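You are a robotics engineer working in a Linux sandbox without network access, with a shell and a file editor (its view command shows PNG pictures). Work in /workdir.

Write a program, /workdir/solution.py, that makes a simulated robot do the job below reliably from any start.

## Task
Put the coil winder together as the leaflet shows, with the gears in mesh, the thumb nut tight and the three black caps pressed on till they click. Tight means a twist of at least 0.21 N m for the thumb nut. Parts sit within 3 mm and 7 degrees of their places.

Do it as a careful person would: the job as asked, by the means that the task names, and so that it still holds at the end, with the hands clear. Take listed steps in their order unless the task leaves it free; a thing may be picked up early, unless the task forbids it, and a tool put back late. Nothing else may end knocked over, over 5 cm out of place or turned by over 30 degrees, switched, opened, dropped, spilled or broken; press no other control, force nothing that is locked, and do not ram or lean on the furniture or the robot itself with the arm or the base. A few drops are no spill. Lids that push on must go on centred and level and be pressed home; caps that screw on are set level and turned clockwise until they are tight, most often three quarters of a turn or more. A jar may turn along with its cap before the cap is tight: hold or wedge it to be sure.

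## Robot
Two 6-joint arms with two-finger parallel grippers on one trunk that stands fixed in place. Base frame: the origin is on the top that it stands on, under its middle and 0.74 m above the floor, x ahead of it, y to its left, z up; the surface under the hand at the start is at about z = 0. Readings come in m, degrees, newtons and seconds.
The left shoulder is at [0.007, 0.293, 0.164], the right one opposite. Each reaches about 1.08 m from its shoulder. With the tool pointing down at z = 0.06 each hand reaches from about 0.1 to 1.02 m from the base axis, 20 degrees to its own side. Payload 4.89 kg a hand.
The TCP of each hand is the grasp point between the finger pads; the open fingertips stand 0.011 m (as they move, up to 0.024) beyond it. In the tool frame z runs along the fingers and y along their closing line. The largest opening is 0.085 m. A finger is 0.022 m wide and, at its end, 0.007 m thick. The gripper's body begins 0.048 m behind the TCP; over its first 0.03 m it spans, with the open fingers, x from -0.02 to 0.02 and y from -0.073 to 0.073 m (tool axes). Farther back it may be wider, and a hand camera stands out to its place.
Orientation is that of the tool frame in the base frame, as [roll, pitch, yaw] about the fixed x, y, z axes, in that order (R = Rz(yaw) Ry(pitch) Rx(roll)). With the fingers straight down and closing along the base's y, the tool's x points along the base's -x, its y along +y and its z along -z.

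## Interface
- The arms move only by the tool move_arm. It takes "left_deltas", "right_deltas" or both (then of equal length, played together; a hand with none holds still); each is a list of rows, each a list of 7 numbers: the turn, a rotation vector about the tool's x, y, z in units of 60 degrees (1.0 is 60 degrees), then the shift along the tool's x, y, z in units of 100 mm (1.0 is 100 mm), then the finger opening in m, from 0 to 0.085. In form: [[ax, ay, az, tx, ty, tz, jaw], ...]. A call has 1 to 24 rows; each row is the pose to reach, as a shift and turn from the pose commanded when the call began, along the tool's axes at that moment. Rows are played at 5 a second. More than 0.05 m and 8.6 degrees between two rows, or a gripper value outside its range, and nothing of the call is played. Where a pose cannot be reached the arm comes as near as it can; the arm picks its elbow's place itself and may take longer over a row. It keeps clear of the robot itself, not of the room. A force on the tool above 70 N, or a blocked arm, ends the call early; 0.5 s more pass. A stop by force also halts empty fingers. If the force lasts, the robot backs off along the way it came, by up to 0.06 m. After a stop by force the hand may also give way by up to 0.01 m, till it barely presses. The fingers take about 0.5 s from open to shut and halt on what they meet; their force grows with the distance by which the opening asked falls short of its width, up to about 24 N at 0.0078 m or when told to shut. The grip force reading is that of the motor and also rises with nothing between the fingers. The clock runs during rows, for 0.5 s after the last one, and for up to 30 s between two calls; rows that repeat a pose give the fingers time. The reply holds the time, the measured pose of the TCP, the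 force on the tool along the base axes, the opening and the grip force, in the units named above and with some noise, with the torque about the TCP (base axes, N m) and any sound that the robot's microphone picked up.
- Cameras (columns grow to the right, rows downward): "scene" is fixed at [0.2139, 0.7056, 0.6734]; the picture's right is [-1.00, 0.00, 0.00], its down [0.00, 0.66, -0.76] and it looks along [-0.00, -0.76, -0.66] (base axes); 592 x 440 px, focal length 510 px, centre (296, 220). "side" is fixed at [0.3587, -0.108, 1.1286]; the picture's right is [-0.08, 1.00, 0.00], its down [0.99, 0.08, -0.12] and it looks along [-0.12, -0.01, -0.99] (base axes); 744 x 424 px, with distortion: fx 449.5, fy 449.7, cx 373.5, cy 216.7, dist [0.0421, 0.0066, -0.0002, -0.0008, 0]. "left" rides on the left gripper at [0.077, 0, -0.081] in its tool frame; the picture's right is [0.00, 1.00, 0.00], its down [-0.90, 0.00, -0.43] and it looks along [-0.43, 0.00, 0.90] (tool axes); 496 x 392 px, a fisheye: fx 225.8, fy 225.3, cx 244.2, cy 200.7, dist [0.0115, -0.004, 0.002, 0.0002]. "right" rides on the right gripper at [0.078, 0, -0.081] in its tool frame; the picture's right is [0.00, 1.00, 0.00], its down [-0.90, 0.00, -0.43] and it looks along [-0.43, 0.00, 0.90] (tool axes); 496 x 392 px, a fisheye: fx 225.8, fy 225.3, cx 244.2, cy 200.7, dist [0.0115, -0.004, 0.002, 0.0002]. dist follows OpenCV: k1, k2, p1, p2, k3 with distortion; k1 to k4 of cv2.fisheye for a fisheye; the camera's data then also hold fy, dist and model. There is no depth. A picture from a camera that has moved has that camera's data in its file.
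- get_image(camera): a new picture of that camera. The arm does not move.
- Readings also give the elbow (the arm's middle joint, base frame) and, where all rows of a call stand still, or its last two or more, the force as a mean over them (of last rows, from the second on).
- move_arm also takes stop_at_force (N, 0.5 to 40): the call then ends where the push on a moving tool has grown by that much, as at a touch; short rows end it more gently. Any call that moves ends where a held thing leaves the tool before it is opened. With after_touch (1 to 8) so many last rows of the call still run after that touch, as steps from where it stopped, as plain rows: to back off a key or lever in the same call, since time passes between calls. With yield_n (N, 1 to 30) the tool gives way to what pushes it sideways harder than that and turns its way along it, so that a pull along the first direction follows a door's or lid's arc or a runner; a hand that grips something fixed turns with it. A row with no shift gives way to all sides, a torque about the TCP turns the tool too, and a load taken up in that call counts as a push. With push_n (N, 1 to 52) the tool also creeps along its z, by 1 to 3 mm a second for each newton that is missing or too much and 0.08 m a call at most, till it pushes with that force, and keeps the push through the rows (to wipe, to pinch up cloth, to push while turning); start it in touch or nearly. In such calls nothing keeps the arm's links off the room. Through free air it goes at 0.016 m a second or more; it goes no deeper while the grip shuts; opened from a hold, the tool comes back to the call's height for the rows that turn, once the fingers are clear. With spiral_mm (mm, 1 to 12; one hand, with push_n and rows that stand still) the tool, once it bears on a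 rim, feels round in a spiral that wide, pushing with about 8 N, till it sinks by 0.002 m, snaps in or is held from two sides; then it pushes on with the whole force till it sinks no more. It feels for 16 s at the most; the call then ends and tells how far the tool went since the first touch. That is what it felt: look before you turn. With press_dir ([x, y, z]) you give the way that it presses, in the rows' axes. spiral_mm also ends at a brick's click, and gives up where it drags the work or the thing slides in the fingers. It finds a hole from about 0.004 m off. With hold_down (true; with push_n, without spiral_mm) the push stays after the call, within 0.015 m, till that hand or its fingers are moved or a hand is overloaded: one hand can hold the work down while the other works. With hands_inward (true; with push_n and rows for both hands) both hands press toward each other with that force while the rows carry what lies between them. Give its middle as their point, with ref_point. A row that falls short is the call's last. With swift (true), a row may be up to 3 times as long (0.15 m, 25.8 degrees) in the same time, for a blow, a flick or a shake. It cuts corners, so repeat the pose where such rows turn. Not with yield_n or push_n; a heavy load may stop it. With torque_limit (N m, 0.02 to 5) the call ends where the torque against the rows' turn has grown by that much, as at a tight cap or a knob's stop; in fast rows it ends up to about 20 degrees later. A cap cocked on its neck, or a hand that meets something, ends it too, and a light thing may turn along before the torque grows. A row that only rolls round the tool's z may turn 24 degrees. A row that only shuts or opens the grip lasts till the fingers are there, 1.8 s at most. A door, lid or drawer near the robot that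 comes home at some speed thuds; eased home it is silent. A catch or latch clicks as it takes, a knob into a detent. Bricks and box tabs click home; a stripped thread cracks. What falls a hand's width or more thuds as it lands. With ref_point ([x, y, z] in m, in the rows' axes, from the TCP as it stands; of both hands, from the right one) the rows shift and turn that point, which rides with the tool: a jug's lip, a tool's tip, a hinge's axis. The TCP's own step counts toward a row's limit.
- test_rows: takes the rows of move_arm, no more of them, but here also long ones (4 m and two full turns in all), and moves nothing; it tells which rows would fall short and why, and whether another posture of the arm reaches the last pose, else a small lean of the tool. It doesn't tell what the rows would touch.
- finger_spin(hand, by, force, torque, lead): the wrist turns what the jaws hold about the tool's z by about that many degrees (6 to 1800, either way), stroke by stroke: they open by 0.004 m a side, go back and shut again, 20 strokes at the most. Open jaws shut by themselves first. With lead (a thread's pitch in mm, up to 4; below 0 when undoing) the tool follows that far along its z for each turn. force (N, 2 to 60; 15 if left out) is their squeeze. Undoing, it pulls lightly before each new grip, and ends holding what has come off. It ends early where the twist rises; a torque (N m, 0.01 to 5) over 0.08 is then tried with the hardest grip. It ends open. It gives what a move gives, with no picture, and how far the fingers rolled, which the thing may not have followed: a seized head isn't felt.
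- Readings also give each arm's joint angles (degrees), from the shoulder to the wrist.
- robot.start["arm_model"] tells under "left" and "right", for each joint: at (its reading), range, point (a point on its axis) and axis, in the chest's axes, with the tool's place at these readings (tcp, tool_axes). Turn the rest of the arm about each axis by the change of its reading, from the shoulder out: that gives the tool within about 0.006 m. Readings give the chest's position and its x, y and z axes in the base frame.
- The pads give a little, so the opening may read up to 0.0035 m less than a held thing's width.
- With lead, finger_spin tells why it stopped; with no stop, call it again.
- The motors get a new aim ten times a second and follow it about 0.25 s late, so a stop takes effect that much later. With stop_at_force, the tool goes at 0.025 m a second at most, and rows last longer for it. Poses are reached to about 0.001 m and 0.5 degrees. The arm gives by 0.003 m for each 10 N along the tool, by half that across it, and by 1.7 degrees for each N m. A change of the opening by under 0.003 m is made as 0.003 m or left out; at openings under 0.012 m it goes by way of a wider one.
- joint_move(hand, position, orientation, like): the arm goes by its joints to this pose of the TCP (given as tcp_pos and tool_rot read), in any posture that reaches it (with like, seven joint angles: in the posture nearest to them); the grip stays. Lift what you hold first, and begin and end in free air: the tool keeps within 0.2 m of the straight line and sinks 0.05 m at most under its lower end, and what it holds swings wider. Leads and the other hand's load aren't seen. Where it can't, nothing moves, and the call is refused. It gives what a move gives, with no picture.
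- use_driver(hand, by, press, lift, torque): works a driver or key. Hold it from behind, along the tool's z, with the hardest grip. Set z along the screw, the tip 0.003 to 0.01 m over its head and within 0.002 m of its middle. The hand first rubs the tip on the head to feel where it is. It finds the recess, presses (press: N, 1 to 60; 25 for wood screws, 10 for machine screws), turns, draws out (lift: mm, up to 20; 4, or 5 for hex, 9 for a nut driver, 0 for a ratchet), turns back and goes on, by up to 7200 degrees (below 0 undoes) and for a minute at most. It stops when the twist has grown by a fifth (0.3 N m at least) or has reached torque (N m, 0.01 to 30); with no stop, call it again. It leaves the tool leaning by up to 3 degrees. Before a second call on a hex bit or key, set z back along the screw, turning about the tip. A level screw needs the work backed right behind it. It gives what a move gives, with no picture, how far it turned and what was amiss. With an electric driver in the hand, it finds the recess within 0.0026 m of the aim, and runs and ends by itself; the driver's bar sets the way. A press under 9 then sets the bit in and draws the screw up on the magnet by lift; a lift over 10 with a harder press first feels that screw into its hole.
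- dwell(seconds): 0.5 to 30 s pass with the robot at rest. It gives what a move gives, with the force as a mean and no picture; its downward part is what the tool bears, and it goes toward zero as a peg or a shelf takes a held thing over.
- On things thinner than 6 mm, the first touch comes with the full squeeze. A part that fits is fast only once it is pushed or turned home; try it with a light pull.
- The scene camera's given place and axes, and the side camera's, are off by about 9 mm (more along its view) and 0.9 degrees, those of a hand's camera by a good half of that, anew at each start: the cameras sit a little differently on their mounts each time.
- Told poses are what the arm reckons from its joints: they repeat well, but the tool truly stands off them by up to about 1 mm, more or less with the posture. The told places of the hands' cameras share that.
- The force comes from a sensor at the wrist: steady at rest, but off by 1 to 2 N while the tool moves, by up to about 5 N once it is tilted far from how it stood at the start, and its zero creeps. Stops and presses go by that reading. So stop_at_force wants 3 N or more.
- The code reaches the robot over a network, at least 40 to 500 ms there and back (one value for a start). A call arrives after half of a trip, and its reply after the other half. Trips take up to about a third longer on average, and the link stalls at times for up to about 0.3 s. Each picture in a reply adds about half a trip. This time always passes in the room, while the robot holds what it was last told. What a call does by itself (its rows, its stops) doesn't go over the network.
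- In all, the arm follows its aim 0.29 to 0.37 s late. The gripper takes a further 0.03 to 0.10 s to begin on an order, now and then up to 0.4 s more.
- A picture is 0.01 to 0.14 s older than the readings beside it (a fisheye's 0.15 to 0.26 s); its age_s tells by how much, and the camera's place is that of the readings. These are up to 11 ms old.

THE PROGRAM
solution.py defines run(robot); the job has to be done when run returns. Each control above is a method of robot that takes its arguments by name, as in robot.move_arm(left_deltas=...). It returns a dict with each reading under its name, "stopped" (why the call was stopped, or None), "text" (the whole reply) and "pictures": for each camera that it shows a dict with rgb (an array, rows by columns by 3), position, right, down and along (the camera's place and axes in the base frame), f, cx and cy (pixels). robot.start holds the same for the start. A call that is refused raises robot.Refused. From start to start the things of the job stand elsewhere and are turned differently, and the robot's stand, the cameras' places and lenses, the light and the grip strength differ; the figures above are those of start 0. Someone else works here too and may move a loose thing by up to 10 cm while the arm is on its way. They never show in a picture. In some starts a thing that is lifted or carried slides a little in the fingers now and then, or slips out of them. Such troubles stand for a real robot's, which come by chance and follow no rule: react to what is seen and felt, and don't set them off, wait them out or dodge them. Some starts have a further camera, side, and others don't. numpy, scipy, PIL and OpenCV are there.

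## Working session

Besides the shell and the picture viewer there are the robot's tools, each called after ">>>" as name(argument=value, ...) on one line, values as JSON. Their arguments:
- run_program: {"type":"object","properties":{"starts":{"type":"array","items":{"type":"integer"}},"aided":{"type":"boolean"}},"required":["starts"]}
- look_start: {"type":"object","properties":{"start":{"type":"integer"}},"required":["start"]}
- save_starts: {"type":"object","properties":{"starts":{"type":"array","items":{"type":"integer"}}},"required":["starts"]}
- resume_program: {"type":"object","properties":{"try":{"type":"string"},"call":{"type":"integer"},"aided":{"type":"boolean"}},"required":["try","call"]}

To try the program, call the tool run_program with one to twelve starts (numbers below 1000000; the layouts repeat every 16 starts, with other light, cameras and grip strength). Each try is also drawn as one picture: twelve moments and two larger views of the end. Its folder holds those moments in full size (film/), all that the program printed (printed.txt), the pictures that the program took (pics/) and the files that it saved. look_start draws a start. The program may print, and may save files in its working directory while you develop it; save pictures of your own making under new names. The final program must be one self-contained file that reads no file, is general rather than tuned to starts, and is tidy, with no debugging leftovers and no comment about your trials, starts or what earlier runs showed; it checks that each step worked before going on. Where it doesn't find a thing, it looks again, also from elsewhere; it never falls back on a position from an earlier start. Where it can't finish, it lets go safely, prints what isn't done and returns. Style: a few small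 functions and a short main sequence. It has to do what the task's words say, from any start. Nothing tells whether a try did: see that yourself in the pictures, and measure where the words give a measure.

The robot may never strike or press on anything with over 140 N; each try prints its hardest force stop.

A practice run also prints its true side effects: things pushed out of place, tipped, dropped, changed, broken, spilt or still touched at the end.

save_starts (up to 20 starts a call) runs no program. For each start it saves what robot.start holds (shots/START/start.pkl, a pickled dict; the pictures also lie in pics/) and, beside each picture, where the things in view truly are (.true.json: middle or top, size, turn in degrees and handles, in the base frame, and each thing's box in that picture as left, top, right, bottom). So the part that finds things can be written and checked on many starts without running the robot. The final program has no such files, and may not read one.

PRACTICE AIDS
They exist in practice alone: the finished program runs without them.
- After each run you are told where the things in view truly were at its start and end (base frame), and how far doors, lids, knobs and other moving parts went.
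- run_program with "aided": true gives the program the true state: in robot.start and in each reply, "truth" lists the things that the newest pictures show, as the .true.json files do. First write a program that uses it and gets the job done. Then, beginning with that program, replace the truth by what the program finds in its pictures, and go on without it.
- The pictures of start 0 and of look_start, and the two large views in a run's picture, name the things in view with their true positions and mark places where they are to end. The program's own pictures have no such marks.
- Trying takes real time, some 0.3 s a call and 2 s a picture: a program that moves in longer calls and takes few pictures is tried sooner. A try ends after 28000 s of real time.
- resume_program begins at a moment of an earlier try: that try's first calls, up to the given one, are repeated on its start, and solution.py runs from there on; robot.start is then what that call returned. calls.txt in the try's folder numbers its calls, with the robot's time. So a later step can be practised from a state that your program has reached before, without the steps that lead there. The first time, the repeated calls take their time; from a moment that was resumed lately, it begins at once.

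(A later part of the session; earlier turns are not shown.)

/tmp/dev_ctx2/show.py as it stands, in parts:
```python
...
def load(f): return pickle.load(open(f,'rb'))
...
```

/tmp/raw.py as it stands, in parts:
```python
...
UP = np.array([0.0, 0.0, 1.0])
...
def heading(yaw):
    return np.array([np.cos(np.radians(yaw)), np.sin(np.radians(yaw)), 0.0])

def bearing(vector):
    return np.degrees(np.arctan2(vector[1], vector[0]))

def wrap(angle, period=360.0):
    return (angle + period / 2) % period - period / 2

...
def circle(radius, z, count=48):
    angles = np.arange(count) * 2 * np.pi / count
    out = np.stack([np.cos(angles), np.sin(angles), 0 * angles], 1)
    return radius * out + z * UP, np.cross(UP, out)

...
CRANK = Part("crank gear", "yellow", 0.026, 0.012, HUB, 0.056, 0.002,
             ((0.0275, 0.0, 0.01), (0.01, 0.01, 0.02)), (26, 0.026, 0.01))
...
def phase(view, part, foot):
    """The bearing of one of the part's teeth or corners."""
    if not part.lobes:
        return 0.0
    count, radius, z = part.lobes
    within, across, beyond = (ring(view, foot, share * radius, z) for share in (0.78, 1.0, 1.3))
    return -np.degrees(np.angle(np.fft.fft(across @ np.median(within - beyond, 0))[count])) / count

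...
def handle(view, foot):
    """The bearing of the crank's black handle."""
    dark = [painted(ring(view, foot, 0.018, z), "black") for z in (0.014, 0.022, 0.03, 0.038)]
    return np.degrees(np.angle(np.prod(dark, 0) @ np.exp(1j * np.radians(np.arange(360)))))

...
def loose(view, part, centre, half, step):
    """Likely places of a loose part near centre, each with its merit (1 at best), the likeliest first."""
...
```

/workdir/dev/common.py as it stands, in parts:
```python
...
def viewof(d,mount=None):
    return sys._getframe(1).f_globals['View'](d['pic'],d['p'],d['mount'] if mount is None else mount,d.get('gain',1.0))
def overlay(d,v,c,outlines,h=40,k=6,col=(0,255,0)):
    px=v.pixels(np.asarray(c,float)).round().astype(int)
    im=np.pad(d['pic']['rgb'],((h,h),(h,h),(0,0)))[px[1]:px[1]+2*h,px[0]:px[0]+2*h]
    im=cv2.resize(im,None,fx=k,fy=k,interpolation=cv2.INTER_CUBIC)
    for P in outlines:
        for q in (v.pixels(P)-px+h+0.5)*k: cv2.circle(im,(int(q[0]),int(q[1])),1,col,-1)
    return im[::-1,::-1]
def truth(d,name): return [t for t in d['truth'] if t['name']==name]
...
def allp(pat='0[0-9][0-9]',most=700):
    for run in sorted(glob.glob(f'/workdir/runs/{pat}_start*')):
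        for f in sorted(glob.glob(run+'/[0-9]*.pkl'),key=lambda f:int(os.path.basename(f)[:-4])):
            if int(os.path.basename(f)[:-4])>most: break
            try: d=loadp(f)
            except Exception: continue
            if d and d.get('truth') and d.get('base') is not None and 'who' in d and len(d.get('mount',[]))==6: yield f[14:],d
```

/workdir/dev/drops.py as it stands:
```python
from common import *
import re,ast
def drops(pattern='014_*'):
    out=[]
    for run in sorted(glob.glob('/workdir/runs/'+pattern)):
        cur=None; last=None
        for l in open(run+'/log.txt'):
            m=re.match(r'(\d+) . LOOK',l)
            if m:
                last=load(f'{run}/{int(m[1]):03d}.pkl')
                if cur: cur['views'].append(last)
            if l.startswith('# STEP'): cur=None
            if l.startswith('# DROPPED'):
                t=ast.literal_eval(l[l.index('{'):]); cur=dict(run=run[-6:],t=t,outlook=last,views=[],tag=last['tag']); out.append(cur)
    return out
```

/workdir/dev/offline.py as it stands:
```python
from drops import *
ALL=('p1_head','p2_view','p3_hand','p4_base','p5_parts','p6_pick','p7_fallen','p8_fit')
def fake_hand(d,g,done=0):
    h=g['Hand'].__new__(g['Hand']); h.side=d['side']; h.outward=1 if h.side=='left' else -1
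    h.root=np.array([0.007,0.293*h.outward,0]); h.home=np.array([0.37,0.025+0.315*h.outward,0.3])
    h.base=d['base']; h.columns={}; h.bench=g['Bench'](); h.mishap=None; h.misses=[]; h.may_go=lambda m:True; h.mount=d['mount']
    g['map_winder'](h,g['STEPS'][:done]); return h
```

>>> run_program(starts=[303,307,308,309,310,311,312,313,314,315], aided=true)

```text
start 303: the program ran to its end; ended at 1127 s after 582 calls; force stops 0; side effects: none; picture: runs/034_start303/film.png
truly, at the start (base frame, m): brake pad middle [0.268, 0.453, 0.008], turned -123.0 degrees; brake pad middle [0.345, 0.296, 0.008], turned -123.0 degrees; wire spool middle [0.387, 0.369, 0.024], turned -123.0 degrees; pressure plate middle [0.282, 0.337, 0.008], turned -123.0 degrees; guide pulley middle [0.219, 0.378, 0.011], turned -123.0 degrees; chuck pinion middle [0.209, -0.276, 0.022], turned -83.0 degrees; idler gear middle [0.225, -0.365, 0.014], turned -83.0 degrees; crank gear middle [0.358, -0.338, 0.023], turned -83.0 degrees; winding mandrel middle [0.447, -0.066, 0.032], turned -113.0 degrees; thumb nut middle [0.327, 0.415, 0.012], turned -123.0 degrees; push cap middle [0.277, -0.263, 0.011], turned -83.0 degrees; push cap middle [0.279, -0.318, 0.011], turned -83.0 degrees; push cap middle [0.342, -0.254, 0.011], turned -83.0 degrees; leaflet middle [0.621, 0.127, 0.133], turned -94.0 degrees; mandrel holder middle [0.447, -0.066, 0.009], turned -113.0 degrees; small carton middle [0.707, 0.46, 0.045], turned -84.0 degrees
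truly, at the end (base frame, m): brake pad middle [0.327, 0.128, 0.018], turned -88.0 degrees; brake pad middle [0.327, 0.128, 0.065], turned -15.0 degrees; wire spool middle [0.327, 0.128, 0.041], turned -24.0 degrees; pressure plate middle [0.327, 0.129, 0.073], turned -58.0 degrees; guide pulley middle [0.305, 0.066, 0.042], turned 88.0 degrees; chuck pinion middle [0.327, 0.014, 0.034], turned -130.0 degrees; idler gear middle [0.327, -0.017, 0.026], turned 24.0 degrees; crank gear middle [0.327, -0.061, 0.035], turned -91.0 degrees; winding mandrel middle [0.327, 0.014, 0.065], turned -67.0 degrees; thumb nut middle [0.327, 0.128, 0.085], turned 126.0 degrees; push cap middle [0.327, -0.061, 0.044], turned -21.0 degrees; push cap middle [0.327, -0.017, 0.044], turned -23.0 degrees; push cap middle [0.305, 0.066, 0.057], turned -23.0 degrees; spool parts tray middle [0.307, 0.374, 0.008], turned -123.0 degrees; gear tray middle [0.289, -0.316, 0.008], turned -83.0 degrees; mandrel holder middle [0.446, -0.066, 0.009], turned -113.0 degrees
brake pad: it is not in the hand

start 307: the program ran to its end; ended at 1130 s after 626 calls; force stops 0; side effects: none; picture: runs/034_start307/film.png
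truly, at the start (base frame, m): brake pad middle [0.234, 0.424, 0.008], turned -99.0 degrees; brake pad middle [0.368, 0.311, 0.008], turned -99.0 degrees; wire spool middle [0.376, 0.396, 0.024], turned -99.0 degrees; pressure plate middle [0.294, 0.323, 0.008], turned -99.0 degrees; guide pulley middle [0.22, 0.335, 0.011], turned -99.0 degrees; chuck pinion middle [0.25, -0.289, 0.022], turned -68.0 degrees; idler gear middle [0.288, -0.37, 0.014], turned -68.0 degrees; crank gear middle [0.41, -0.311, 0.023], turned -68.0 degrees; winding mandrel middle [0.478, 0.023, 0.032], turned -130.0 degrees; thumb nut middle [0.303, 0.413, 0.012], turned -99.0 degrees; push cap middle [0.313, -0.258, 0.011], turned -68.0 degrees; push cap middle [0.329, -0.311, 0.011], turned -68.0 degrees; push cap middle [0.373, -0.234, 0.011], turned -68.0 degrees; leaflet middle [0.644, 0.05, 0.133], turned -89.0 degrees; mandrel holder middle [0.477, 0.023, 0.009], turned -130.0 degrees; small carton middle [0.707, 0.46, 0.045], turned -84.0 degrees
truly, at the end (base frame, m): brake pad middle [0.327, 0.128, 0.065], turned -21.0 degrees; brake pad middle [0.327, 0.128, 0.018], turned 15.0 degrees; wire spool middle [0.327, 0.128, 0.041], turned -6.0 degrees; pressure plate middle [0.327, 0.128, 0.073], turned 112.0 degrees; guide pulley middle [0.305, 0.066, 0.042], turned 122.0 degrees; chuck pinion middle [0.327, 0.014, 0.034], turned 24.0 degrees; idler gear middle [0.327, -0.016, 0.026], turned 120.0 degrees; crank gear middle [0.327, -0.061, 0.035], turned -88.0 degrees; winding mandrel middle [0.327, 0.014, 0.065], turned -81.0 degrees; thumb nut middle [0.327, 0.128, 0.085], turned -158.0 degrees; push cap middle [0.327, -0.061, 0.044], turned -21.0 degrees; push cap middle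 [0.305, 0.066, 0.057], turned -13.0 degrees; push cap middle [0.327, -0.017, 0.044], turned -24.0 degrees; gear tray middle [0.338, -0.307, 0.008], turned -68.0 degrees; spool parts tray middle [0.301, 0.368, 0.008], turned -99.0 degrees; small carton middle [0.707, 0.46, 0.045], turned -84.0 degrees
pressure plate: stopped in row 10 (left hand): the held thing left the tool; the commanded pose is now the measured one
pressure plate: stopped in row 4 (left hand): the held thing left the tool; the commanded pose is now the measured one

start 308: the program ran to its end; ended at 1356 s after 612 calls; force stops 0; side effects: none; picture: runs/034_start308/film.png
truly, at the start (base frame, m): brake pad middle [0.235, 0.424, 0.008], turned -105.0 degrees; brake pad middle [0.356, 0.298, 0.008], turned -105.0 degrees; wire spool middle [0.373, 0.382, 0.024], turned -105.0 degrees; pressure plate middle [0.284, 0.318, 0.008], turned -105.0 degrees; guide pulley middle [0.211, 0.337, 0.011], turned -105.0 degrees; chuck pinion middle [0.21, -0.266, 0.022], turned -75.0 degrees; idler gear middle [0.238, -0.351, 0.014], turned -75.0 degrees; crank gear middle [0.366, -0.307, 0.023], turned -75.0 degrees; winding mandrel middle [0.439, -0.099, 0.032], turned -63.0 degrees; thumb nut middle [0.302, 0.406, 0.012], turned -105.0 degrees; push cap middle [0.277, -0.243, 0.011], turned -75.0 degrees; push cap middle [0.286, -0.297, 0.011], turned -75.0 degrees; push cap middle [0.339, -0.226, 0.011], turned -75.0 degrees; small carton middle [0.707, 0.46, 0.045], turned -84.0 degrees; mandrel holder middle [0.439, -0.099, 0.009], turned -63.0 degrees; leaflet middle [0.68, 0.119, 0.133], turned -90.0 degrees
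truly, at the end (base frame, m): brake pad middle [0.327, 0.128, 0.018], turned 45.0 degrees; brake pad middle [0.327, 0.128, 0.065], turned 7.0 degrees; wire spool middle [0.327, 0.128, 0.042], turned -9.0 degrees; pressure plate middle [0.327, 0.128, 0.073], turned 14.0 degrees; guide pulley middle [0.305, 0.066, 0.042], turned 105.0 degrees; chuck pinion middle [0.327, 0.014, 0.034], turned -26.0 degrees; idler gear middle [0.327, -0.017, 0.026], turned -2.0 degrees; crank gear middle [0.327, -0.061, 0.035], turned -89.0 degrees; winding mandrel middle [0.327, 0.014, 0.065], turned -14.0 degrees; thumb nut middle [0.327, 0.128, 0.085], turned -160.0 degrees; push cap middle [0.305, 0.066, 0.058], turned -24.0 degrees; push cap middle [0.327, -0.061, 0.044], turned -50.0 degrees; push cap middle [0.327, -0.017, 0.044], turned -21.0 degrees; gear tray middle [0.296, -0.295, 0.008], turned -75.0 degrees; spool parts tray middle [0.295, 0.361, 0.008], turned -105.0 degrees; mandrel holder middle [0.439, -0.099, 0.009], turned -63.0 degrees
cap: it is not in the hand

start 309: the program ran to its end; ended at 980 s after 457 calls; force stops 0; side effects: none; picture: runs/034_start309/film.png
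truly, at the start (base frame, m): brake pad middle [0.222, 0.274, 0.008], turned -63.0 degrees; brake pad middle [0.397, 0.26, 0.008], turned -63.0 degrees; wire spool middle [0.354, 0.334, 0.024], turned -63.0 degrees; pressure plate middle [0.33, 0.227, 0.008], turned -63.0 degrees; guide pulley middle [0.263, 0.193, 0.011], turned -63.0 degrees; chuck pinion middle [0.409, -0.308, 0.022], turned -91.0 degrees; idler gear middle [0.412, -0.398, 0.014], turned -91.0 degrees; crank gear middle [0.547, -0.391, 0.023], turned -91.0 degrees; winding mandrel middle [0.441, -0.166, 0.032], turned -56.0 degrees; thumb nut middle [0.285, 0.305, 0.012], turned -63.0 degrees; push cap middle [0.479, -0.305, 0.011], turned -91.0 degrees; push cap middle [0.473, -0.36, 0.011], turned -91.0 degrees; push cap middle [0.544, -0.306, 0.011], turned -91.0 degrees; leaflet middle [0.642, 0.003, 0.133], turned -84.0 degrees; mandrel holder middle [0.441, -0.166, 0.009], turned -56.0 degrees; small carton middle [0.707, 0.36, 0.045], turned -84.0 degrees
truly, at the end (base frame, m): brake pad middle [0.327, 0.028, 0.018], turned 74.0 degrees; brake pad middle [0.327, 0.028, 0.065], turned 44.0 degrees; wire spool middle [0.327, 0.028, 0.042], turned 44.0 degrees; pressure plate middle [0.327, 0.028, 0.073], turned 63.0 degrees; guide pulley middle [0.305, -0.034, 0.042], turned 176.0 degrees; chuck pinion middle [0.327, -0.086, 0.034], turned -21.0 degrees; idler gear middle [0.327, -0.116, 0.026], turned -4.0 degrees; crank gear middle [0.327, -0.161, 0.035], turned -90.0 degrees; winding mandrel middle [0.327, -0.086, 0.065], turned 0.0 degrees; thumb nut middle [0.327, 0.028, 0.085], turned -67.0 degrees; push cap middle [0.327, -0.117, 0.044], turned -21.0 degrees; push cap middle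 [0.327, -0.161, 0.044], turned -10.0 degrees; push cap middle [0.305, -0.034, 0.057], turned -21.0 degrees; spool parts tray middle [0.31, 0.267, 0.008], turned -63.0 degrees; mandrel holder middle [0.441, -0.166, 0.009], turned -56.0 degrees; gear tray middle [0.483, -0.36, 0.008], turned -91.0 degrees

start 310: the program ran to its end; ended at 896 s after 479 calls; force stops 0; side effects: none; picture: runs/034_start310/film.png
truly, at the start (base frame, m): brake pad middle [0.211, 0.346, 0.008], turned -80.0 degrees; brake pad middle [0.374, 0.283, 0.008], turned -80.0 degrees; wire spool middle [0.355, 0.366, 0.024], turned -80.0 degrees; pressure plate middle [0.3, 0.27, 0.008], turned -80.0 degrees; guide pulley middle [0.226, 0.258, 0.011], turned -80.0 degrees; chuck pinion middle [0.262, -0.255, 0.022], turned -88.0 degrees; idler gear middle [0.271, -0.345, 0.014], turned -88.0 degrees; crank gear middle [0.405, -0.33, 0.023], turned -88.0 degrees; winding mandrel middle [0.452, -0.009, 0.032], turned -110.0 degrees; thumb nut middle [0.28, 0.358, 0.012], turned -80.0 degrees; push cap middle [0.332, -0.248, 0.011], turned -88.0 degrees; push cap middle [0.329, -0.303, 0.011], turned -88.0 degrees; push cap middle [0.397, -0.245, 0.011], turned -88.0 degrees; leaflet middle [0.615, 0.004, 0.133], turned -94.0 degrees; small carton middle [0.657, 0.41, 0.045], turned -84.0 degrees; mandrel holder middle [0.451, -0.009, 0.009], turned -110.0 degrees
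truly, at the end (base frame, m): brake pad middle [0.277, 0.078, 0.066], turned 125.0 degrees; brake pad middle [0.277, 0.078, 0.018], turned 33.0 degrees; wire spool middle [0.277, 0.078, 0.042], turned 14.0 degrees; pressure plate middle [0.277, 0.078, 0.073], turned 44.0 degrees; guide pulley middle [0.255, 0.016, 0.042], turned 94.0 degrees; chuck pinion middle [0.277, -0.036, 0.034], turned -38.0 degrees; idler gear middle [0.277, -0.067, 0.026], turned -75.0 degrees; crank gear middle [0.277, -0.111, 0.035], turned -91.0 degrees; winding mandrel middle [0.277, -0.036, 0.065], turned -69.0 degrees; thumb nut middle [0.277, 0.078, 0.085], turned -70.0 degrees; push cap middle [0.255, 0.016, 0.057], turned -22.0 degrees; push cap middle [0.277, -0.067, 0.044], turned -22.0 degrees; push cap middle [0.277, -0.111, 0.044], turned -22.0 degrees; gear tray middle [0.339, -0.302, 0.008], turned -88.0 degrees; spool parts tray middle [0.292, 0.314, 0.008], turned -80.0 degrees; small carton middle [0.657, 0.41, 0.045], turned -84.0 degrees

start 311: the program ran to its end; ended at 893 s after 474 calls; force stops 0; side effects: none; picture: runs/034_start311/film.png
truly, at the start (base frame, m): brake pad middle [0.257, 0.364, 0.008], turned -88.0 degrees; brake pad middle [0.411, 0.28, 0.008], turned -88.0 degrees; wire spool middle [0.402, 0.365, 0.024], turned -88.0 degrees; pressure plate middle [0.336, 0.277, 0.008], turned -88.0 degrees; guide pulley middle [0.261, 0.274, 0.011], turned -88.0 degrees; chuck pinion middle [0.226, -0.192, 0.022], turned -97.0 degrees; idler gear middle [0.219, -0.282, 0.014], turned -97.0 degrees; crank gear middle [0.355, -0.289, 0.023], turned -97.0 degrees; winding mandrel middle [0.477, -0.079, 0.032], turned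 -59.0 degrees; thumb nut middle [0.327, 0.367, 0.012], turned -88.0 degrees; push cap middle [0.296, -0.196, 0.011], turned -97.0 degrees; push cap middle [0.284, -0.25, 0.011], turned -97.0 degrees; push cap middle [0.361, -0.205, 0.011], turned -97.0 degrees; leaflet middle [0.673, -0.005, 0.133], turned -91.0 degrees; mandrel holder middle [0.477, -0.079, 0.009], turned -59.0 degrees; small carton middle [0.707, 0.46, 0.045], turned -84.0 degrees
truly, at the end (base frame, m): brake pad middle [0.327, 0.128, 0.065], turned -13.0 degrees; brake pad middle [0.327, 0.128, 0.018], turned 14.0 degrees; wire spool middle [0.327, 0.128, 0.041], turned 15.0 degrees; pressure plate middle [0.327, 0.128, 0.073], turned 30.0 degrees; guide pulley middle [0.305, 0.066, 0.042], turned 108.0 degrees; chuck pinion middle [0.327, 0.014, 0.034], turned -64.0 degrees; idler gear middle [0.327, -0.016, 0.026], turned -99.0 degrees; crank gear middle [0.327, -0.061, 0.035], turned -90.0 degrees; winding mandrel middle [0.327, 0.014, 0.065], turned -9.0 degrees; thumb nut middle [0.327, 0.128, 0.085], turned -166.0 degrees; push cap middle [0.305, 0.066, 0.057], turned -53.0 degrees; push cap middle [0.327, -0.017, 0.044], turned -45.0 degrees; push cap middle [0.327, -0.061, 0.044], turned -43.0 degrees; spool parts tray middle [0.334, 0.322, 0.008], turned -88.0 degrees; gear tray middle [0.294, -0.251, 0.008], turned -97.0 degrees; mandrel holder middle [0.477, -0.079, 0.009], turned -59.0 degrees

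start 312: the program ran to its end; ended at 1043 s after 511 calls; force stops 0; side effects: none; picture: runs/034_start312/film.png
truly, at the start (base frame, m): brake pad middle [0.351, 0.354, 0.008], turned -96.0 degrees; brake pad middle [0.49, 0.248, 0.008], turned -96.0 degrees; wire spool middle [0.494, 0.333, 0.024], turned -96.0 degrees; pressure plate middle [0.415, 0.256, 0.008], turned -96.0 degrees; guide pulley middle [0.341, 0.264, 0.011], turned -96.0 degrees; chuck pinion middle [0.25, -0.22, 0.022], turned -112.0 degrees; idler gear middle [0.221, -0.305, 0.014], turned -112.0 degrees; crank gear middle [0.35, -0.347, 0.023], turned -112.0 degrees; winding mandrel middle [0.485, -0.095, 0.032], turned -70.0 degrees; thumb nut middle [0.42, 0.346, 0.012], turned -96.0 degrees; push cap middle [0.317, -0.241, 0.011], turned -112.0 degrees; push cap middle [0.292, -0.29, 0.011], turned -112.0 degrees; push cap middle [0.377, -0.266, 0.011], turned -112.0 degrees; leaflet middle [0.676, 0.03, 0.133], turned -90.0 degrees; mandrel holder middle [0.485, -0.095, 0.009], turned -70.0 degrees; spool parts tray middle [0.42, 0.301, 0.008], turned -96.0 degrees
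truly, at the end (base frame, m): brake pad middle [0.327, 0.128, 0.018], turned 136.0 degrees; brake pad middle [0.327, 0.128, 0.065], turned 15.0 degrees; wire spool middle [0.327, 0.128, 0.041], turned 6.0 degrees; pressure plate middle [0.327, 0.128, 0.073], turned 18.0 degrees; guide pulley middle [0.305, 0.066, 0.042], turned 22.0 degrees; chuck pinion middle [0.327, 0.014, 0.034], turned -139.0 degrees; idler gear middle [0.327, -0.016, 0.026], turned 36.0 degrees; crank gear middle [0.327, -0.061, 0.035], turned -89.0 degrees; winding mandrel middle [0.327, 0.014, 0.065], turned -18.0 degrees; thumb nut middle [0.327, 0.128, 0.085], turned -168.0 degrees; push cap middle [0.327, -0.017, 0.044], turned -67.0 degrees; push cap middle [0.305, 0.066, 0.057], turned -53.0 degrees; push cap middle [0.327, -0.061, 0.044], turned -50.0 degrees; spool parts tray middle [0.42, 0.301, 0.008], turned -96.0 degrees; gear tray middle [0.301, -0.294, 0.008], turned -112.0 degrees; mandrel holder middle [0.485, -0.095, 0.009], turned -70.0 degrees

start 313: the program ran to its end; ended at 927 s after 503 calls; force stops 0; side effects: none; picture: runs/034_start313/film.png
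truly, at the start (base frame, m): brake pad middle [0.246, 0.416, 0.008], turned -110.0 degrees; brake pad middle [0.355, 0.279, 0.008], turned -110.0 degrees; wire spool middle [0.38, 0.36, 0.024], turned -110.0 degrees; pressure plate middle [0.285, 0.305, 0.008], turned -110.0 degrees; guide pulley middle [0.214, 0.331, 0.011], turned -110.0 degrees; chuck pinion middle [0.3, -0.252, 0.022], turned -91.0 degrees; idler gear middle [0.303, -0.342, 0.014], turned -91.0 degrees; crank gear middle [0.438, -0.336, 0.023], turned -91.0 degrees; winding mandrel middle [0.447, 0.045, 0.032], turned -64.0 degrees; thumb nut middle [0.311, 0.391, 0.012], turned -110.0 degrees; push cap middle [0.37, -0.249, 0.011], turned -91.0 degrees; push cap middle [0.364, -0.304, 0.011], turned -91.0 degrees; push cap middle [0.435, -0.25, 0.011], turned -91.0 degrees; small carton middle [0.707, 0.46, 0.045], turned -84.0 degrees; spool parts tray middle [0.3, 0.347, 0.008], turned -110.0 degrees; mandrel holder middle [0.447, 0.045, 0.009], turned -64.0 degrees
truly, at the end (base frame, m): brake pad middle [0.327, 0.128, 0.065], turned -2.0 degrees; brake pad middle [0.327, 0.128, 0.018], turned 6.0 degrees; wire spool middle [0.327, 0.128, 0.041], turned -14.0 degrees; pressure plate middle [0.328, 0.128, 0.073], turned 26.0 degrees; guide pulley middle [0.305, 0.066, 0.042], turned 40.0 degrees; chuck pinion middle [0.327, 0.014, 0.034], turned -50.0 degrees; idler gear middle [0.327, -0.017, 0.026], turned -3.0 degrees; crank gear middle [0.327, -0.061, 0.035], turned -91.0 degrees; winding mandrel middle [0.327, 0.014, 0.065], turned -23.0 degrees; thumb nut middle [0.327, 0.128, 0.085], turned 174.0 degrees; push cap middle [0.327, -0.061, 0.044], turned -25.0 degrees; push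 cap middle [0.327, -0.017, 0.044], turned -23.0 degrees; push cap middle [0.305, 0.066, 0.057], turned -24.0 degrees; gear tray middle [0.374, -0.304, 0.008], turned -92.0 degrees; spool parts tray middle [0.3, 0.347, 0.008], turned -110.0 degrees; leaflet middle [0.661, -0.067, 0.133], turned -90.0 degrees

start 314: the program ran to its end; ended at 1153 s after 660 calls; force stops 0; side effects: none; picture: runs/034_start314/film.png
truly, at the start (base frame, m): brake pad middle [0.204, 0.423, 0.008], turned -76.0 degrees; brake pad middle [0.372, 0.374, 0.008], turned -76.0 degrees; wire spool middle [0.346, 0.455, 0.024], turned -76.0 degrees; pressure plate middle [0.299, 0.355, 0.008], turned -76.0 degrees; guide pulley middle [0.226, 0.336, 0.011], turned -76.0 degrees; chuck pinion middle [0.139, -0.184, 0.022], turned -93.0 degrees; idler gear middle [0.138, -0.274, 0.014], turned -93.0 degrees; crank gear middle [0.274, -0.272, 0.023], turned -93.0 degrees; winding mandrel middle [0.38, -0.08, 0.032], turned -96.0 degrees; thumb nut middle [0.272, 0.441, 0.012], turned -76.0 degrees; push cap middle [0.209, -0.183, 0.011], turned -93.0 degrees; push cap middle [0.201, -0.238, 0.011], turned -93.0 degrees; push cap middle [0.274, -0.187, 0.011], turned -93.0 degrees; leaflet middle [0.579, 0.048, 0.133], turned -93.0 degrees; mandrel holder middle [0.38, -0.08, 0.009], turned -96.0 degrees; large unit middle [0.352, 0.935, 0.047], turned -30.0 degrees
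truly, at the end (base frame, m): brake pad middle [0.277, 0.178, 0.065], turned 75.0 degrees; brake pad middle [0.278, 0.178, 0.018], turned 21.0 degrees; wire spool middle [0.277, 0.178, 0.042], turned 10.0 degrees; pressure plate middle [0.277, 0.178, 0.073], turned 58.0 degrees; guide pulley middle [0.255, 0.116, 0.042], turned 113.0 degrees; chuck pinion middle [0.277, 0.064, 0.034], turned -82.0 degrees; idler gear middle [0.277, 0.034, 0.026], turned -27.0 degrees; crank gear middle [0.277, -0.011, 0.035], turned -86.0 degrees; winding mandrel middle [0.277, 0.065, 0.065], turned -53.0 degrees; thumb nut middle [0.277, 0.178, 0.085], turned -87.0 degrees; push cap middle [0.277, -0.011, 0.045], turned -68.0 degrees; push cap middle [0.277, 0.033, 0.044], turned -33.0 degrees; push cap middle [0.255, 0.116, 0.057], turned -69.0 degrees; spool parts tray middle [0.288, 0.398, 0.008], turned -76.0 degrees; gear tray middle [0.211, -0.238, 0.008], turned -93.0 degrees; mandrel holder middle [0.38, -0.08, 0.009], turned -96.0 degrees
thumb nut: it is not in the hand

start 315: the program ran to its end; ended at 963 s after 460 calls; force stops 0; side effects: none; picture: runs/034_start315/film.png
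truly, at the start (base frame, m): brake pad middle [0.2, 0.368, 0.008], turned -75.0 degrees; brake pad middle [0.368, 0.318, 0.008], turned -75.0 degrees; wire spool middle [0.342, 0.399, 0.024], turned -75.0 degrees; pressure plate middle [0.295, 0.299, 0.008], turned -75.0 degrees; guide pulley middle [0.222, 0.281, 0.011], turned -75.0 degrees; chuck pinion middle [0.41, -0.206, 0.022], turned -112.0 degrees; idler gear middle [0.381, -0.291, 0.014], turned -112.0 degrees; crank gear middle [0.51, -0.333, 0.023], turned -112.0 degrees; winding mandrel middle [0.443, -0.015, 0.032], turned -56.0 degrees; thumb nut middle [0.268, 0.385, 0.012], turned -75.0 degrees; push cap middle [0.477, -0.228, 0.011], turned -112.0 degrees; push cap middle [0.452, -0.277, 0.011], turned -112.0 degrees; push cap middle [0.537, -0.253, 0.011], turned -112.0 degrees; small carton middle [0.707, 0.46, 0.045], turned -84.0 degrees; leaflet middle [0.634, 0.139, 0.133], turned -84.0 degrees; mandrel holder middle [0.443, -0.015, 0.009], turned -56.0 degrees
truly, at the end (base frame, m): brake pad middle [0.327, 0.128, 0.066], turned 158.0 degrees; brake pad middle [0.327, 0.128, 0.018], turned 31.0 degrees; wire spool middle [0.327, 0.128, 0.042], turned 17.0 degrees; pressure plate middle [0.327, 0.128, 0.073], turned 43.0 degrees; guide pulley middle [0.305, 0.066, 0.042], turned 13.0 degrees; chuck pinion middle [0.327, 0.014, 0.034], turned -58.0 degrees; idler gear middle [0.327, -0.016, 0.026], turned -37.0 degrees; crank gear middle [0.327, -0.061, 0.035], turned -95.0 degrees; winding mandrel middle [0.327, 0.014, 0.065], turned -13.0 degrees; thumb nut middle [0.327, 0.128, 0.085], turned -165.0 degrees; push cap middle [0.305, 0.066, 0.057], turned -48.0 degrees; push cap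 middle [0.327, -0.061, 0.044], turned -42.0 degrees; push cap middle [0.327, -0.016, 0.044], turned -69.0 degrees; spool parts tray middle [0.284, 0.343, 0.008], turned -76.0 degrees; gear tray middle [0.461, -0.281, 0.008], turned -112.0 degrees; leaflet middle [0.634, 0.139, 0.133], turned -84.0 degrees
```

View /workdir/runs/034_start315/film.png

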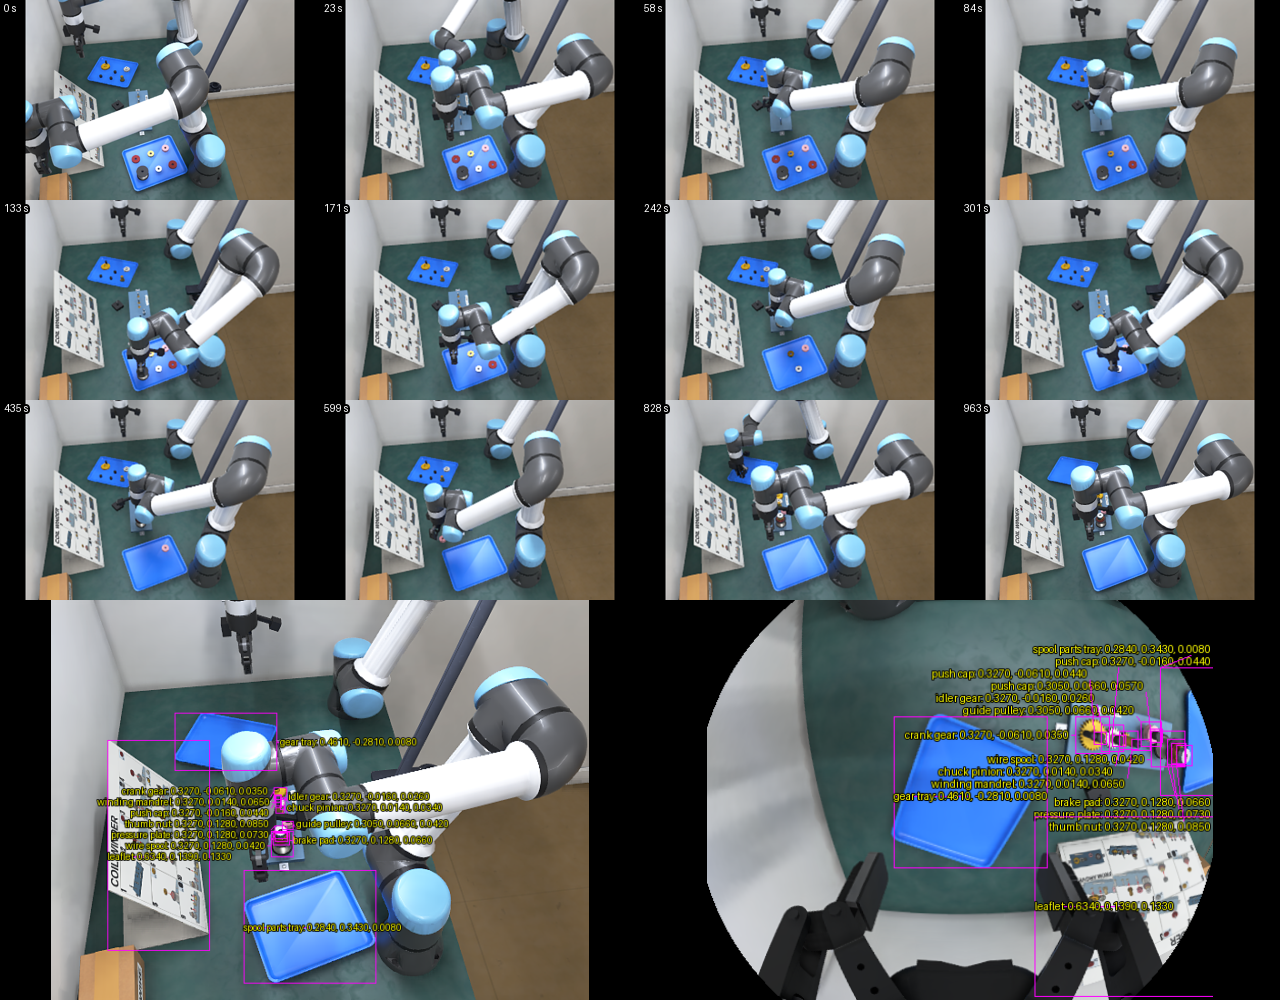

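```bash
cd /workdir/runs; for r in 034_start315 034_start314; do awk '/^# STEP crank/{p=1} /^# STEP cap/{p=0} p' $r/log.txt | grep -v "^# outlook" | cut -c1-200 | tail -22; echo; done; grep -h "crank gear \[" 034_start315/log.txt 034_start314/log.txt | sed -E 's/.*(crank gear [^;]*).*/\1/'
```

```text
# hover [([0.5089, -0.3332, 0.004], np.float64(0.75))]
329 r 728s take<take_upright  p=[ 509.5 -332.9   71.1] y=72.6 t=0.2 F=[-0.2, 0.2, -0.8] Tz=0.01 w=70.3 g=0.1 
330 r 730s take<take_upright {'stop_at_force': 5} p=[ 508.2 -332.8   25.3] y=73.0 t=0.4 F=[-0.6, 0.1, -0.4] Tz=0.01 w=70.3 g=0.0 
331 r 732s grip<close_on  p=[ 508.2 -332.8   25.4] y=73.0 t=0.4 F=[-0.2, 0.0, 0.3] Tz=0.01 w=55.9 g=21.5 
332 r 734s rise<back_out  p=[ 508.  -332.9   99.8] y=73.0 t=0.1 F=[-0.3, -0.2, -1.3] Tz=0.01 w=55.9 g=22.2 
333 r 735s rise<back_out  p=[ 508.4 -333.6  135.2] y=73.0 t=0.1 F=[-0.2, -0.3, -1.1] Tz=0.0 w=55.9 g=22.0 
334 r 738s travel<carry  p=[327.2 -60.  135.6] y=89.9 t=0.2 F=[-0.3, 0.0, -0.7] Tz=0.0 w=55.9 g=21.2 
335 r 740s travel<carry  p=[327.2 -60.5  79.3] y=89.9 t=0.1 F=[0.0, 0.1, -0.7] Tz=0.02 w=55.9 g=21.6 
336 r 744s touch<lower {'stop_at_force': 4} p=[327.1 -60.4  46.2] y=89.9 t=0.1 F=[-0.1, -0.2, 0.1] Tz=0.01 w=55.9 g=21.7 stopped in row 19 (right hand): FORCE
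# foot 0.0248 seat 0.0158
337 r 747s mesh<lower {'push_n': 3} p=[327.  -60.5  39.9] y=109.9 t=0.4 F=[-0.5, 0.1, -0.6] Tz=0.01 w=55.9 g=21.7 
# foot 0.0185
338 r 748s touch<mesh {'stop_at_force': 4} p=[326.9 -60.2  37.5] y=109.9 t=0.1 F=[-0.3, 0.3, 0.4] Tz=0.01 w=55.9 g=21.9 stopped in row 4 (right hand): FORCE
339 r 750s mesh<lower  p=[326.7 -60.3  37.8] y=89.9 t=0.1 F=[-0.3, 0.2, -0.6] Tz=0.01 w=55.9 g=21.9 
340 r 752s grip<release  p=[326.7 -60.3  37.7] y=89.9 t=0.1 F=[0.0, 0.0, -0.5] Tz=0.01 w=70.1 g=0.0 
341 r 754s rise<release  p=[326.9 -60.3  98.3] y=89.9 t=0.1 F=[-0.1, 0.3, -0.5] Tz=0.0 w=70.1 g=0.0 
342 r 755s grip<release  p=[326.9 -60.2  98.2] y=89.9 t=0.1 F=[-0.2, 0.0, -0.5] Tz=0.0 w=84.0 g=0.1 
343 r 757s rise<release  p=[326.9 -60.4 158.3] y=89.9 t=0.1 F=[-0.2, 0.3, -0.8] Tz=0.0 w=84.0 g=0.1 
344 r 758s travel<on_post  p=[326.9 -60.2 110. ] y=89.9 t=0.2 F=[-0.1, 0.0, -0.4] Tz=0.02 w=84.0 g=0.0 
345 r 759s travel<on_post  p=[326.9 -60.2 110. ] y=89.9 t=0.2 F=[-0.2, 0.2, -0.4] Tz=0.01 w=84.0 g=0.0 
346 r LOOK on_post<fit idler gear [327, -16, 26] yaw -37.0 tilt 0; crank gear [327, -61, 35] yaw -95.0 tilt 0
# on post [64.3827  0.0158] seat 0.0158

450 r 828s hover<take_upright {'stop_at_force': 5} p=[ 272.6 -272.    85.7] y=34.8 t=0.1 F=[0.5, -0.1, 0.4] Tz=0.0 w=85.2 g=0.1 
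451 r LOOK hover<take_upright 
# hover [([0.2726, -0.2723, 0.004], np.float64(0.67))]
453 r 831s take<take_upright  p=[ 273.2 -271.9   70.8] y=82.3 t=0.1 F=[0.4, -0.3, -0.5] Tz=0.01 w=70.4 g=0.0 
454 r 834s take<take_upright {'stop_at_force': 5} p=[ 272.9 -272.7   25.8] y=82.7 t=0.1 F=[0.3, -0.9, -0.4] Tz=0.0 w=70.4 g=0.1 
455 r 835s grip<close_on  p=[ 272.9 -272.7   26. ] y=82.7 t=0.1 F=[0.8, -0.6, 0.1] Tz=0.0 w=56.0 g=43.5 
456 r 837s rise<back_out  p=[ 273.  -272.6   99.6] y=82.7 t=0.2 F=[0.6, -0.3, -1.0] Tz=-0.02 w=56.0 g=43.7 
457 r 838s back_out<carry  p=[ 369.5 -290.9  134.9] y=82.7 t=0.0 F=[0.5, -0.2, -0.6] Tz=-0.02 w=56.0 g=43.8 
458 r 841s travel<carry  p=[276.5 -11.  135. ] y=89.6 t=0.1 F=[0.6, -0.2, -0.2] Tz=-0.01 w=56.0 g=44.0 
459 r 842s travel<carry  p=[276.7 -12.2  80.3] y=90.1 t=0.3 F=[0.5, -0.4, -1.0] Tz=0.0 w=56.0 g=43.5 
460 r 847s touch<lower {'stop_at_force': 4} p=[276.9 -11.5  38.2] y=90.1 t=0.2 F=[0.6, -0.5, 0.5] Tz=-0.01 w=56.0 g=44.5 stopped in row 22 (right hand): FORCE
# foot 0.0162 seat 0.0158
461 r 848s touch<mesh {'stop_at_force': 4} p=[276.5 -11.5  38.2] y=90.1 t=0.2 F=[0.7, 0.0, 0.3] Tz=0.0 w=56.0 g=43.7 stopped in row 3 (right hand): FORCE
462 r 850s mesh<lower  p=[276.6 -11.5  38.8] y=90.1 t=0.2 F=[0.4, -0.1, -0.8] Tz=-0.02 w=56.0 g=43.1 
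463 r 851s grip<release  p=[276.6 -11.5  38.7] y=90.1 t=0.2 F=[0.1, -0.4, -0.4] Tz=-0.01 w=70.8 g=0.0 
464 r 852s rise<release  p=[276.4 -11.5  98.8] y=90.1 t=0.2 F=[0.7, 0.0, -0.5] Tz=-0.02 w=70.8 g=0.1 
465 r 854s grip<release  p=[276.4 -11.5  98.7] y=90.1 t=0.2 F=[0.4, 0.2, -0.7] Tz=-0.02 w=84.8 g=0.1 
466 r 855s rise<release  p=[276.1 -11.9 158.5] y=90.1 t=0.2 F=[0.3, 0.1, -0.7] Tz=0.0 w=84.8 g=0.1 
467 r 857s travel<on_post  p=[276.7 -11.5 110.3] y=90.1 t=0.2 F=[0.7, -0.3, -0.3] Tz=0.0 w=84.8 g=0.2 
468 r 858s travel<on_post  p=[276.4 -11.8 110.1] y=90.1 t=0.3 F=[0.5, 0.1, 0.1] Tz=0.01 w=84.8 g=0.0 
469 r LOOK on_post<fit idler gear [277, 34, 26] yaw -27.0 tilt 0; crank gear [277, -11, 35] yaw -86.0 tilt 0
# on post [67.0828  0.0158] seat 0.0158

crank gear [327, -61, 35] yaw -95.0 tilt 0
crank gear [277, -11, 35] yaw -86.0 tilt 0
```

```bash
cd /workdir/dev; cat > t70.py <<'EOF'
from offline import *
use(*ALL)
rows=[]
for f,d in allp('0[23][0-9]',1500):
    if d.get('tag')!='crank gear' or not any(w in d['who'] for w in ('hover','on_post')): continue
    t=truth(d,'crank gear')
    if not t or t[0]['tilt']>2: continue
    t=t[0]; v=viewof(d); foot=np.array([*t['centre'][:2],t['foot_top_z'][0]])
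    if 'hover' in d['who']:
        s=loose(v,CRANK,foot,0.02,0.0012)
        if not s: continue
        pose=s[0][0]
    else: pose=np.r_[foot,phase(v,CRANK,foot)]
    h=handle(v,pose)
    rows.append((f,d,t,pose))
    print(f,d['who'][1],'err',round(wrap(h-t['yaw']),1),'phase',round(wrap(pose[3]-t['yaw'],360/26),1),'rel view',round(wrap(t['yaw']-bearing(v.place-foot))),'off',((pose[:3]-foot)*1e3).round(1))
pickle.dump(rows,open('crank_rows.pkl','wb'))
EOF
python t70.py | awk '{print}' | cut -c1-120 | tail -70
```

```text
021_start2/343.pkl on_post err -5.5 phase -0.3 rel view 112 off [0. 0. 0.]
021_start2/345.pkl on_post err -7.0 phase -0.1 rel view 99 off [0. 0. 0.]
021_start2/379.pkl hover err -2.0 phase -0.4 rel view 23 off [-0.2 -0.1 -0. ]
021_start2/389.pkl on_post err -7.5 phase -0.1 rel view 113 off [0. 0. 0.]
021_start2/391.pkl on_post err -7.0 phase -0.2 rel view 99 off [0. 0. 0.]
021_start2/425.pkl hover err -1.0 phase -0.6 rel view 23 off [-0.9  0.1 -0. ]
021_start2/443.pkl hover err -5.0 phase -0.5 rel view -39 off [-0.3 -0.4 -0. ]
021_start2/470.pkl on_post err 23.5 phase -0.9 rel view -118 off [0. 0. 0.]
021_start2/472.pkl on_post err 4.5 phase -0.1 rel view -102 off [0. 0. 0.]
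021_start2/506.pkl hover err -5.5 phase 0.4 rel view -118 off [-1.1 -0.5 -0. ]
021_start2/528.pkl on_post err -2.0 phase -0.4 rel view 9 off [0. 0. 0.]
021_start4/286.pkl hover err -2.5 phase 0.2 rel view 90 off [-0.6 -0.   0. ]
021_start4/371.pkl hover err 1.0 phase 0.1 rel view -3 off [-0.7 -0.1  0. ]
021_start4/390.pkl on_post err -1.0 phase -0.3 rel view 4 off [0. 0. 0.]
028_start100/454.pkl hover err -3.0 phase -0.1 rel view 84 off [-0.3  0.4  0. ]
028_start100/472.pkl on_post err 0.5 phase -0.0 rel view 2 off [0. 0. 0.]
028_start101/397.pkl hover err 0.5 phase -0.3 rel view 86 off [-0.9 -0.   0. ]
028_start101/415.pkl on_post err -0.9 phase 0.4 rel view -1 off [0. 0. 0.]
028_start103/373.pkl hover err 5.5 phase -0.4 rel view 58 off [-1.4 -0.5  0. ]
028_start103/391.pkl on_post err 1.5 phase 0.7 rel view -8 off [0. 0. 0.]
028_start105/358.pkl hover err 0.0 phase -0.5 rel view 79 off [-0.5  0.2  0. ]
028_start105/377.pkl on_post err 1.0 phase 0.1 rel view 1 off [0. 0. 0.]
032_start104/358.pkl hover err 5.3 phase -0.1 rel view 58 off [-1.1  0.1 -0. ]
032_start104/375.pkl on_post err -0.5 phase -0.3 rel view 1 off [0. 0. 0.]
032_start208/377.pkl hover err -2.5 phase -0.5 rel view 101 off [-0.6  0.1  0. ]
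032_start208/396.pkl on_post err 0.0 phase -0.4 rel view 6 off [0. 0. 0.]
032_start213/331.pkl hover err 0.5 phase -0.3 rel view 88 off [-0.7 -0.6  0. ]
032_start213/348.pkl on_post err 1.5 phase 0.4 rel view 4 off [0. 0. 0.]
032_start219/321.pkl hover err 8.5 phase -0.4 rel view 57 off [-2.  -0.8  0. ]
032_start219/339.pkl on_post err 1.0 phase -0.1 rel view -8 off [0. 0. 0.]
032_start221/286.pkl hover err -0.5 phase -0.4 rel view 76 off [-0.1 -0.   0. ]
032_start221/305.pkl on_post err 0.5 phase 0.6 rel view 0 off [0. 0. 0.]
032_start231/450.pkl hover err 3.5 phase -0.5 rel view 62 off [-1.3  0.4  0. ]
032_start231/469.pkl on_post err -0.5 phase -0.0 rel view 0 off [0. 0. 0.]
032_start234/395.pkl hover err -3.0 phase -0.5 rel view 53 off [-1.1 -0.5  0. ]
032_start234/413.pkl on_post err -1.5 phase 0.0 rel view 5 off [0. 0. 0.]
033_start214/332.pkl hover err 0.0 phase 0.2 rel view 78 off [-0.5  0.6  0. ]
033_start214/351.pkl on_post err -0.5 phase 0.2 rel view 1 off [0. 0. 0.]
033_start300/400.pkl hover err -0.7 phase -0.3 rel view 102 off [-0.8  0.8  0. ]
033_start300/420.pkl on_post err -1.1 phase -0.0 rel view 0 off [0. 0. 0.]
033_start301/287.pkl hover err -2.0 phase -0.3 rel view 74 off [-1.  -0.7 -0. ]
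033_start301/306.pkl on_post err 0.0 phase -0.2 rel view 1 off [0. 0. 0.]
033_start302/491.pkl hover err -3.0 phase -0.5 rel view 94 off [-0.7  0.   0. ]
033_start302/511.pkl on_post err -3.0 phase 0.0 rel view 3 off [0. 0. 0.]
033_start304/376.pkl hover err -2.5 phase -0.4 rel view 98 off [-1.   0.5  0. ]
033_start304/395.pkl on_post err -0.7 phase 0.0 rel view 1 off [0. 0. 0.]
033_start305/328.pkl hover err -2.5 phase 0.3 rel view 82 off [-0.5  0.1 -0. ]
033_start305/346.pkl on_post err 1.5 phase 0.3 rel view 3 off [0. 0. 0.]
033_start306/328.pkl hover err -1.0 phase 0.5 rel view 73 off [-0.7  0.2  0. ]
033_start306/346.pkl on_post err -1.0 phase 0.8 rel view 3 off [0. 0. 0.]
034_start303/425.pkl hover err -1.0 phase 0.1 rel view 82 off [-1.3  0.1 -0. ]
034_start303/443.pkl on_post err 0.5 phase 0.5 rel view -1 off [0. 0. 0.]
034_start307/495.pkl hover err -3.5 phase -0.1 rel view 95 off [-1.2  0.2  0. ]
034_start307/515.pkl on_post err -0.5 phase 0.6 rel view 0 off [0. 0. 0.]
034_start308/407.pkl hover err -0.9 phase -0.1 rel view 86 off [-0.1 -0.1 -0. ]
034_start308/425.pkl on_post err 4.0 phase -0.1 rel view 2 off [0. 0. 0.]
034_start309/325.pkl hover err -0.5 phase -0.3 rel view 85 off [-0.6 -0.6  0. ]
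034_start309/344.pkl on_post err 2.5 phase 0.5 rel view -1 off [0. 0. 0.]
034_start310/348.pkl hover err 2.0 phase 0.4 rel view 75 off [-0.5  0.4  0. ]
034_start310/366.pkl on_post err 0.9 phase -0.1 rel view -3 off [0. 0. 0.]
034_start311/343.pkl hover err 0.0 phase -0.0 rel view 60 off [-1.  -1.1 -0. ]
034_start311/361.pkl on_post err 0.0 phase -0.4 rel view 1 off [0. 0. 0.]
034_start312/382.pkl hover err 0.8 phase -0.4 rel view 55 off [-1.3  0.3 -0. ]
034_start312/401.pkl on_post err -1.0 phase -0.5 rel view 2 off [0. 0. 0.]
034_start313/370.pkl hover err 1.4 phase 0.4 rel view 78 off [-1.2  0.8  0. ]
034_start313/390.pkl on_post err 0.5 phase 0.6 rel view 2 off [0. 0. 0.]
034_start314/451.pkl hover err -4.5 phase -0.4 rel view 53 off [-1.4 -0.4 -0. ]
034_start314/469.pkl on_post err -1.5 phase 0.2 rel view 4 off [0. 0. 0.]
034_start315/327.pkl hover err 5.2 phase -0.4 rel view 55 off [-1.1 -0.1  0. ]
034_start315/346.pkl on_post err 0.0 phase 0.2 rel view -6 off [0. 0. 0.]
```

```bash
cd /workdir/dev; cat > t71.py <<'EOF'
from offline import *
use(*ALL)
rows=pickle.load(open('crank_rows.pkl','rb'))
ims=[]
for f,d,t,pose in rows:
    if f in ('032_start219/321.pkl','028_start103/373.pkl','034_start315/327.pkl','034_start314/451.pkl','034_start308/425.pkl','021_start2/470.pkl','033_start302/511.pkl','021_start2/443.pkl'):
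        v=viewof(d); c=pose[:3]+0.018*heading(t['yaw'])
        ims.append(overlay(d,v,pose[:3]+0.02*UP,[c+circle(0.0065,z,24)[0] for z in (0.012,0.038)],h=50,k=3))
from PIL import Image
Image.fromarray(np.vstack([np.hstack(ims[:4]),np.hstack(ims[4:8])])).save('/workdir/v/crank.png')
EOF
python t71.py
```

```text
(no output)
```

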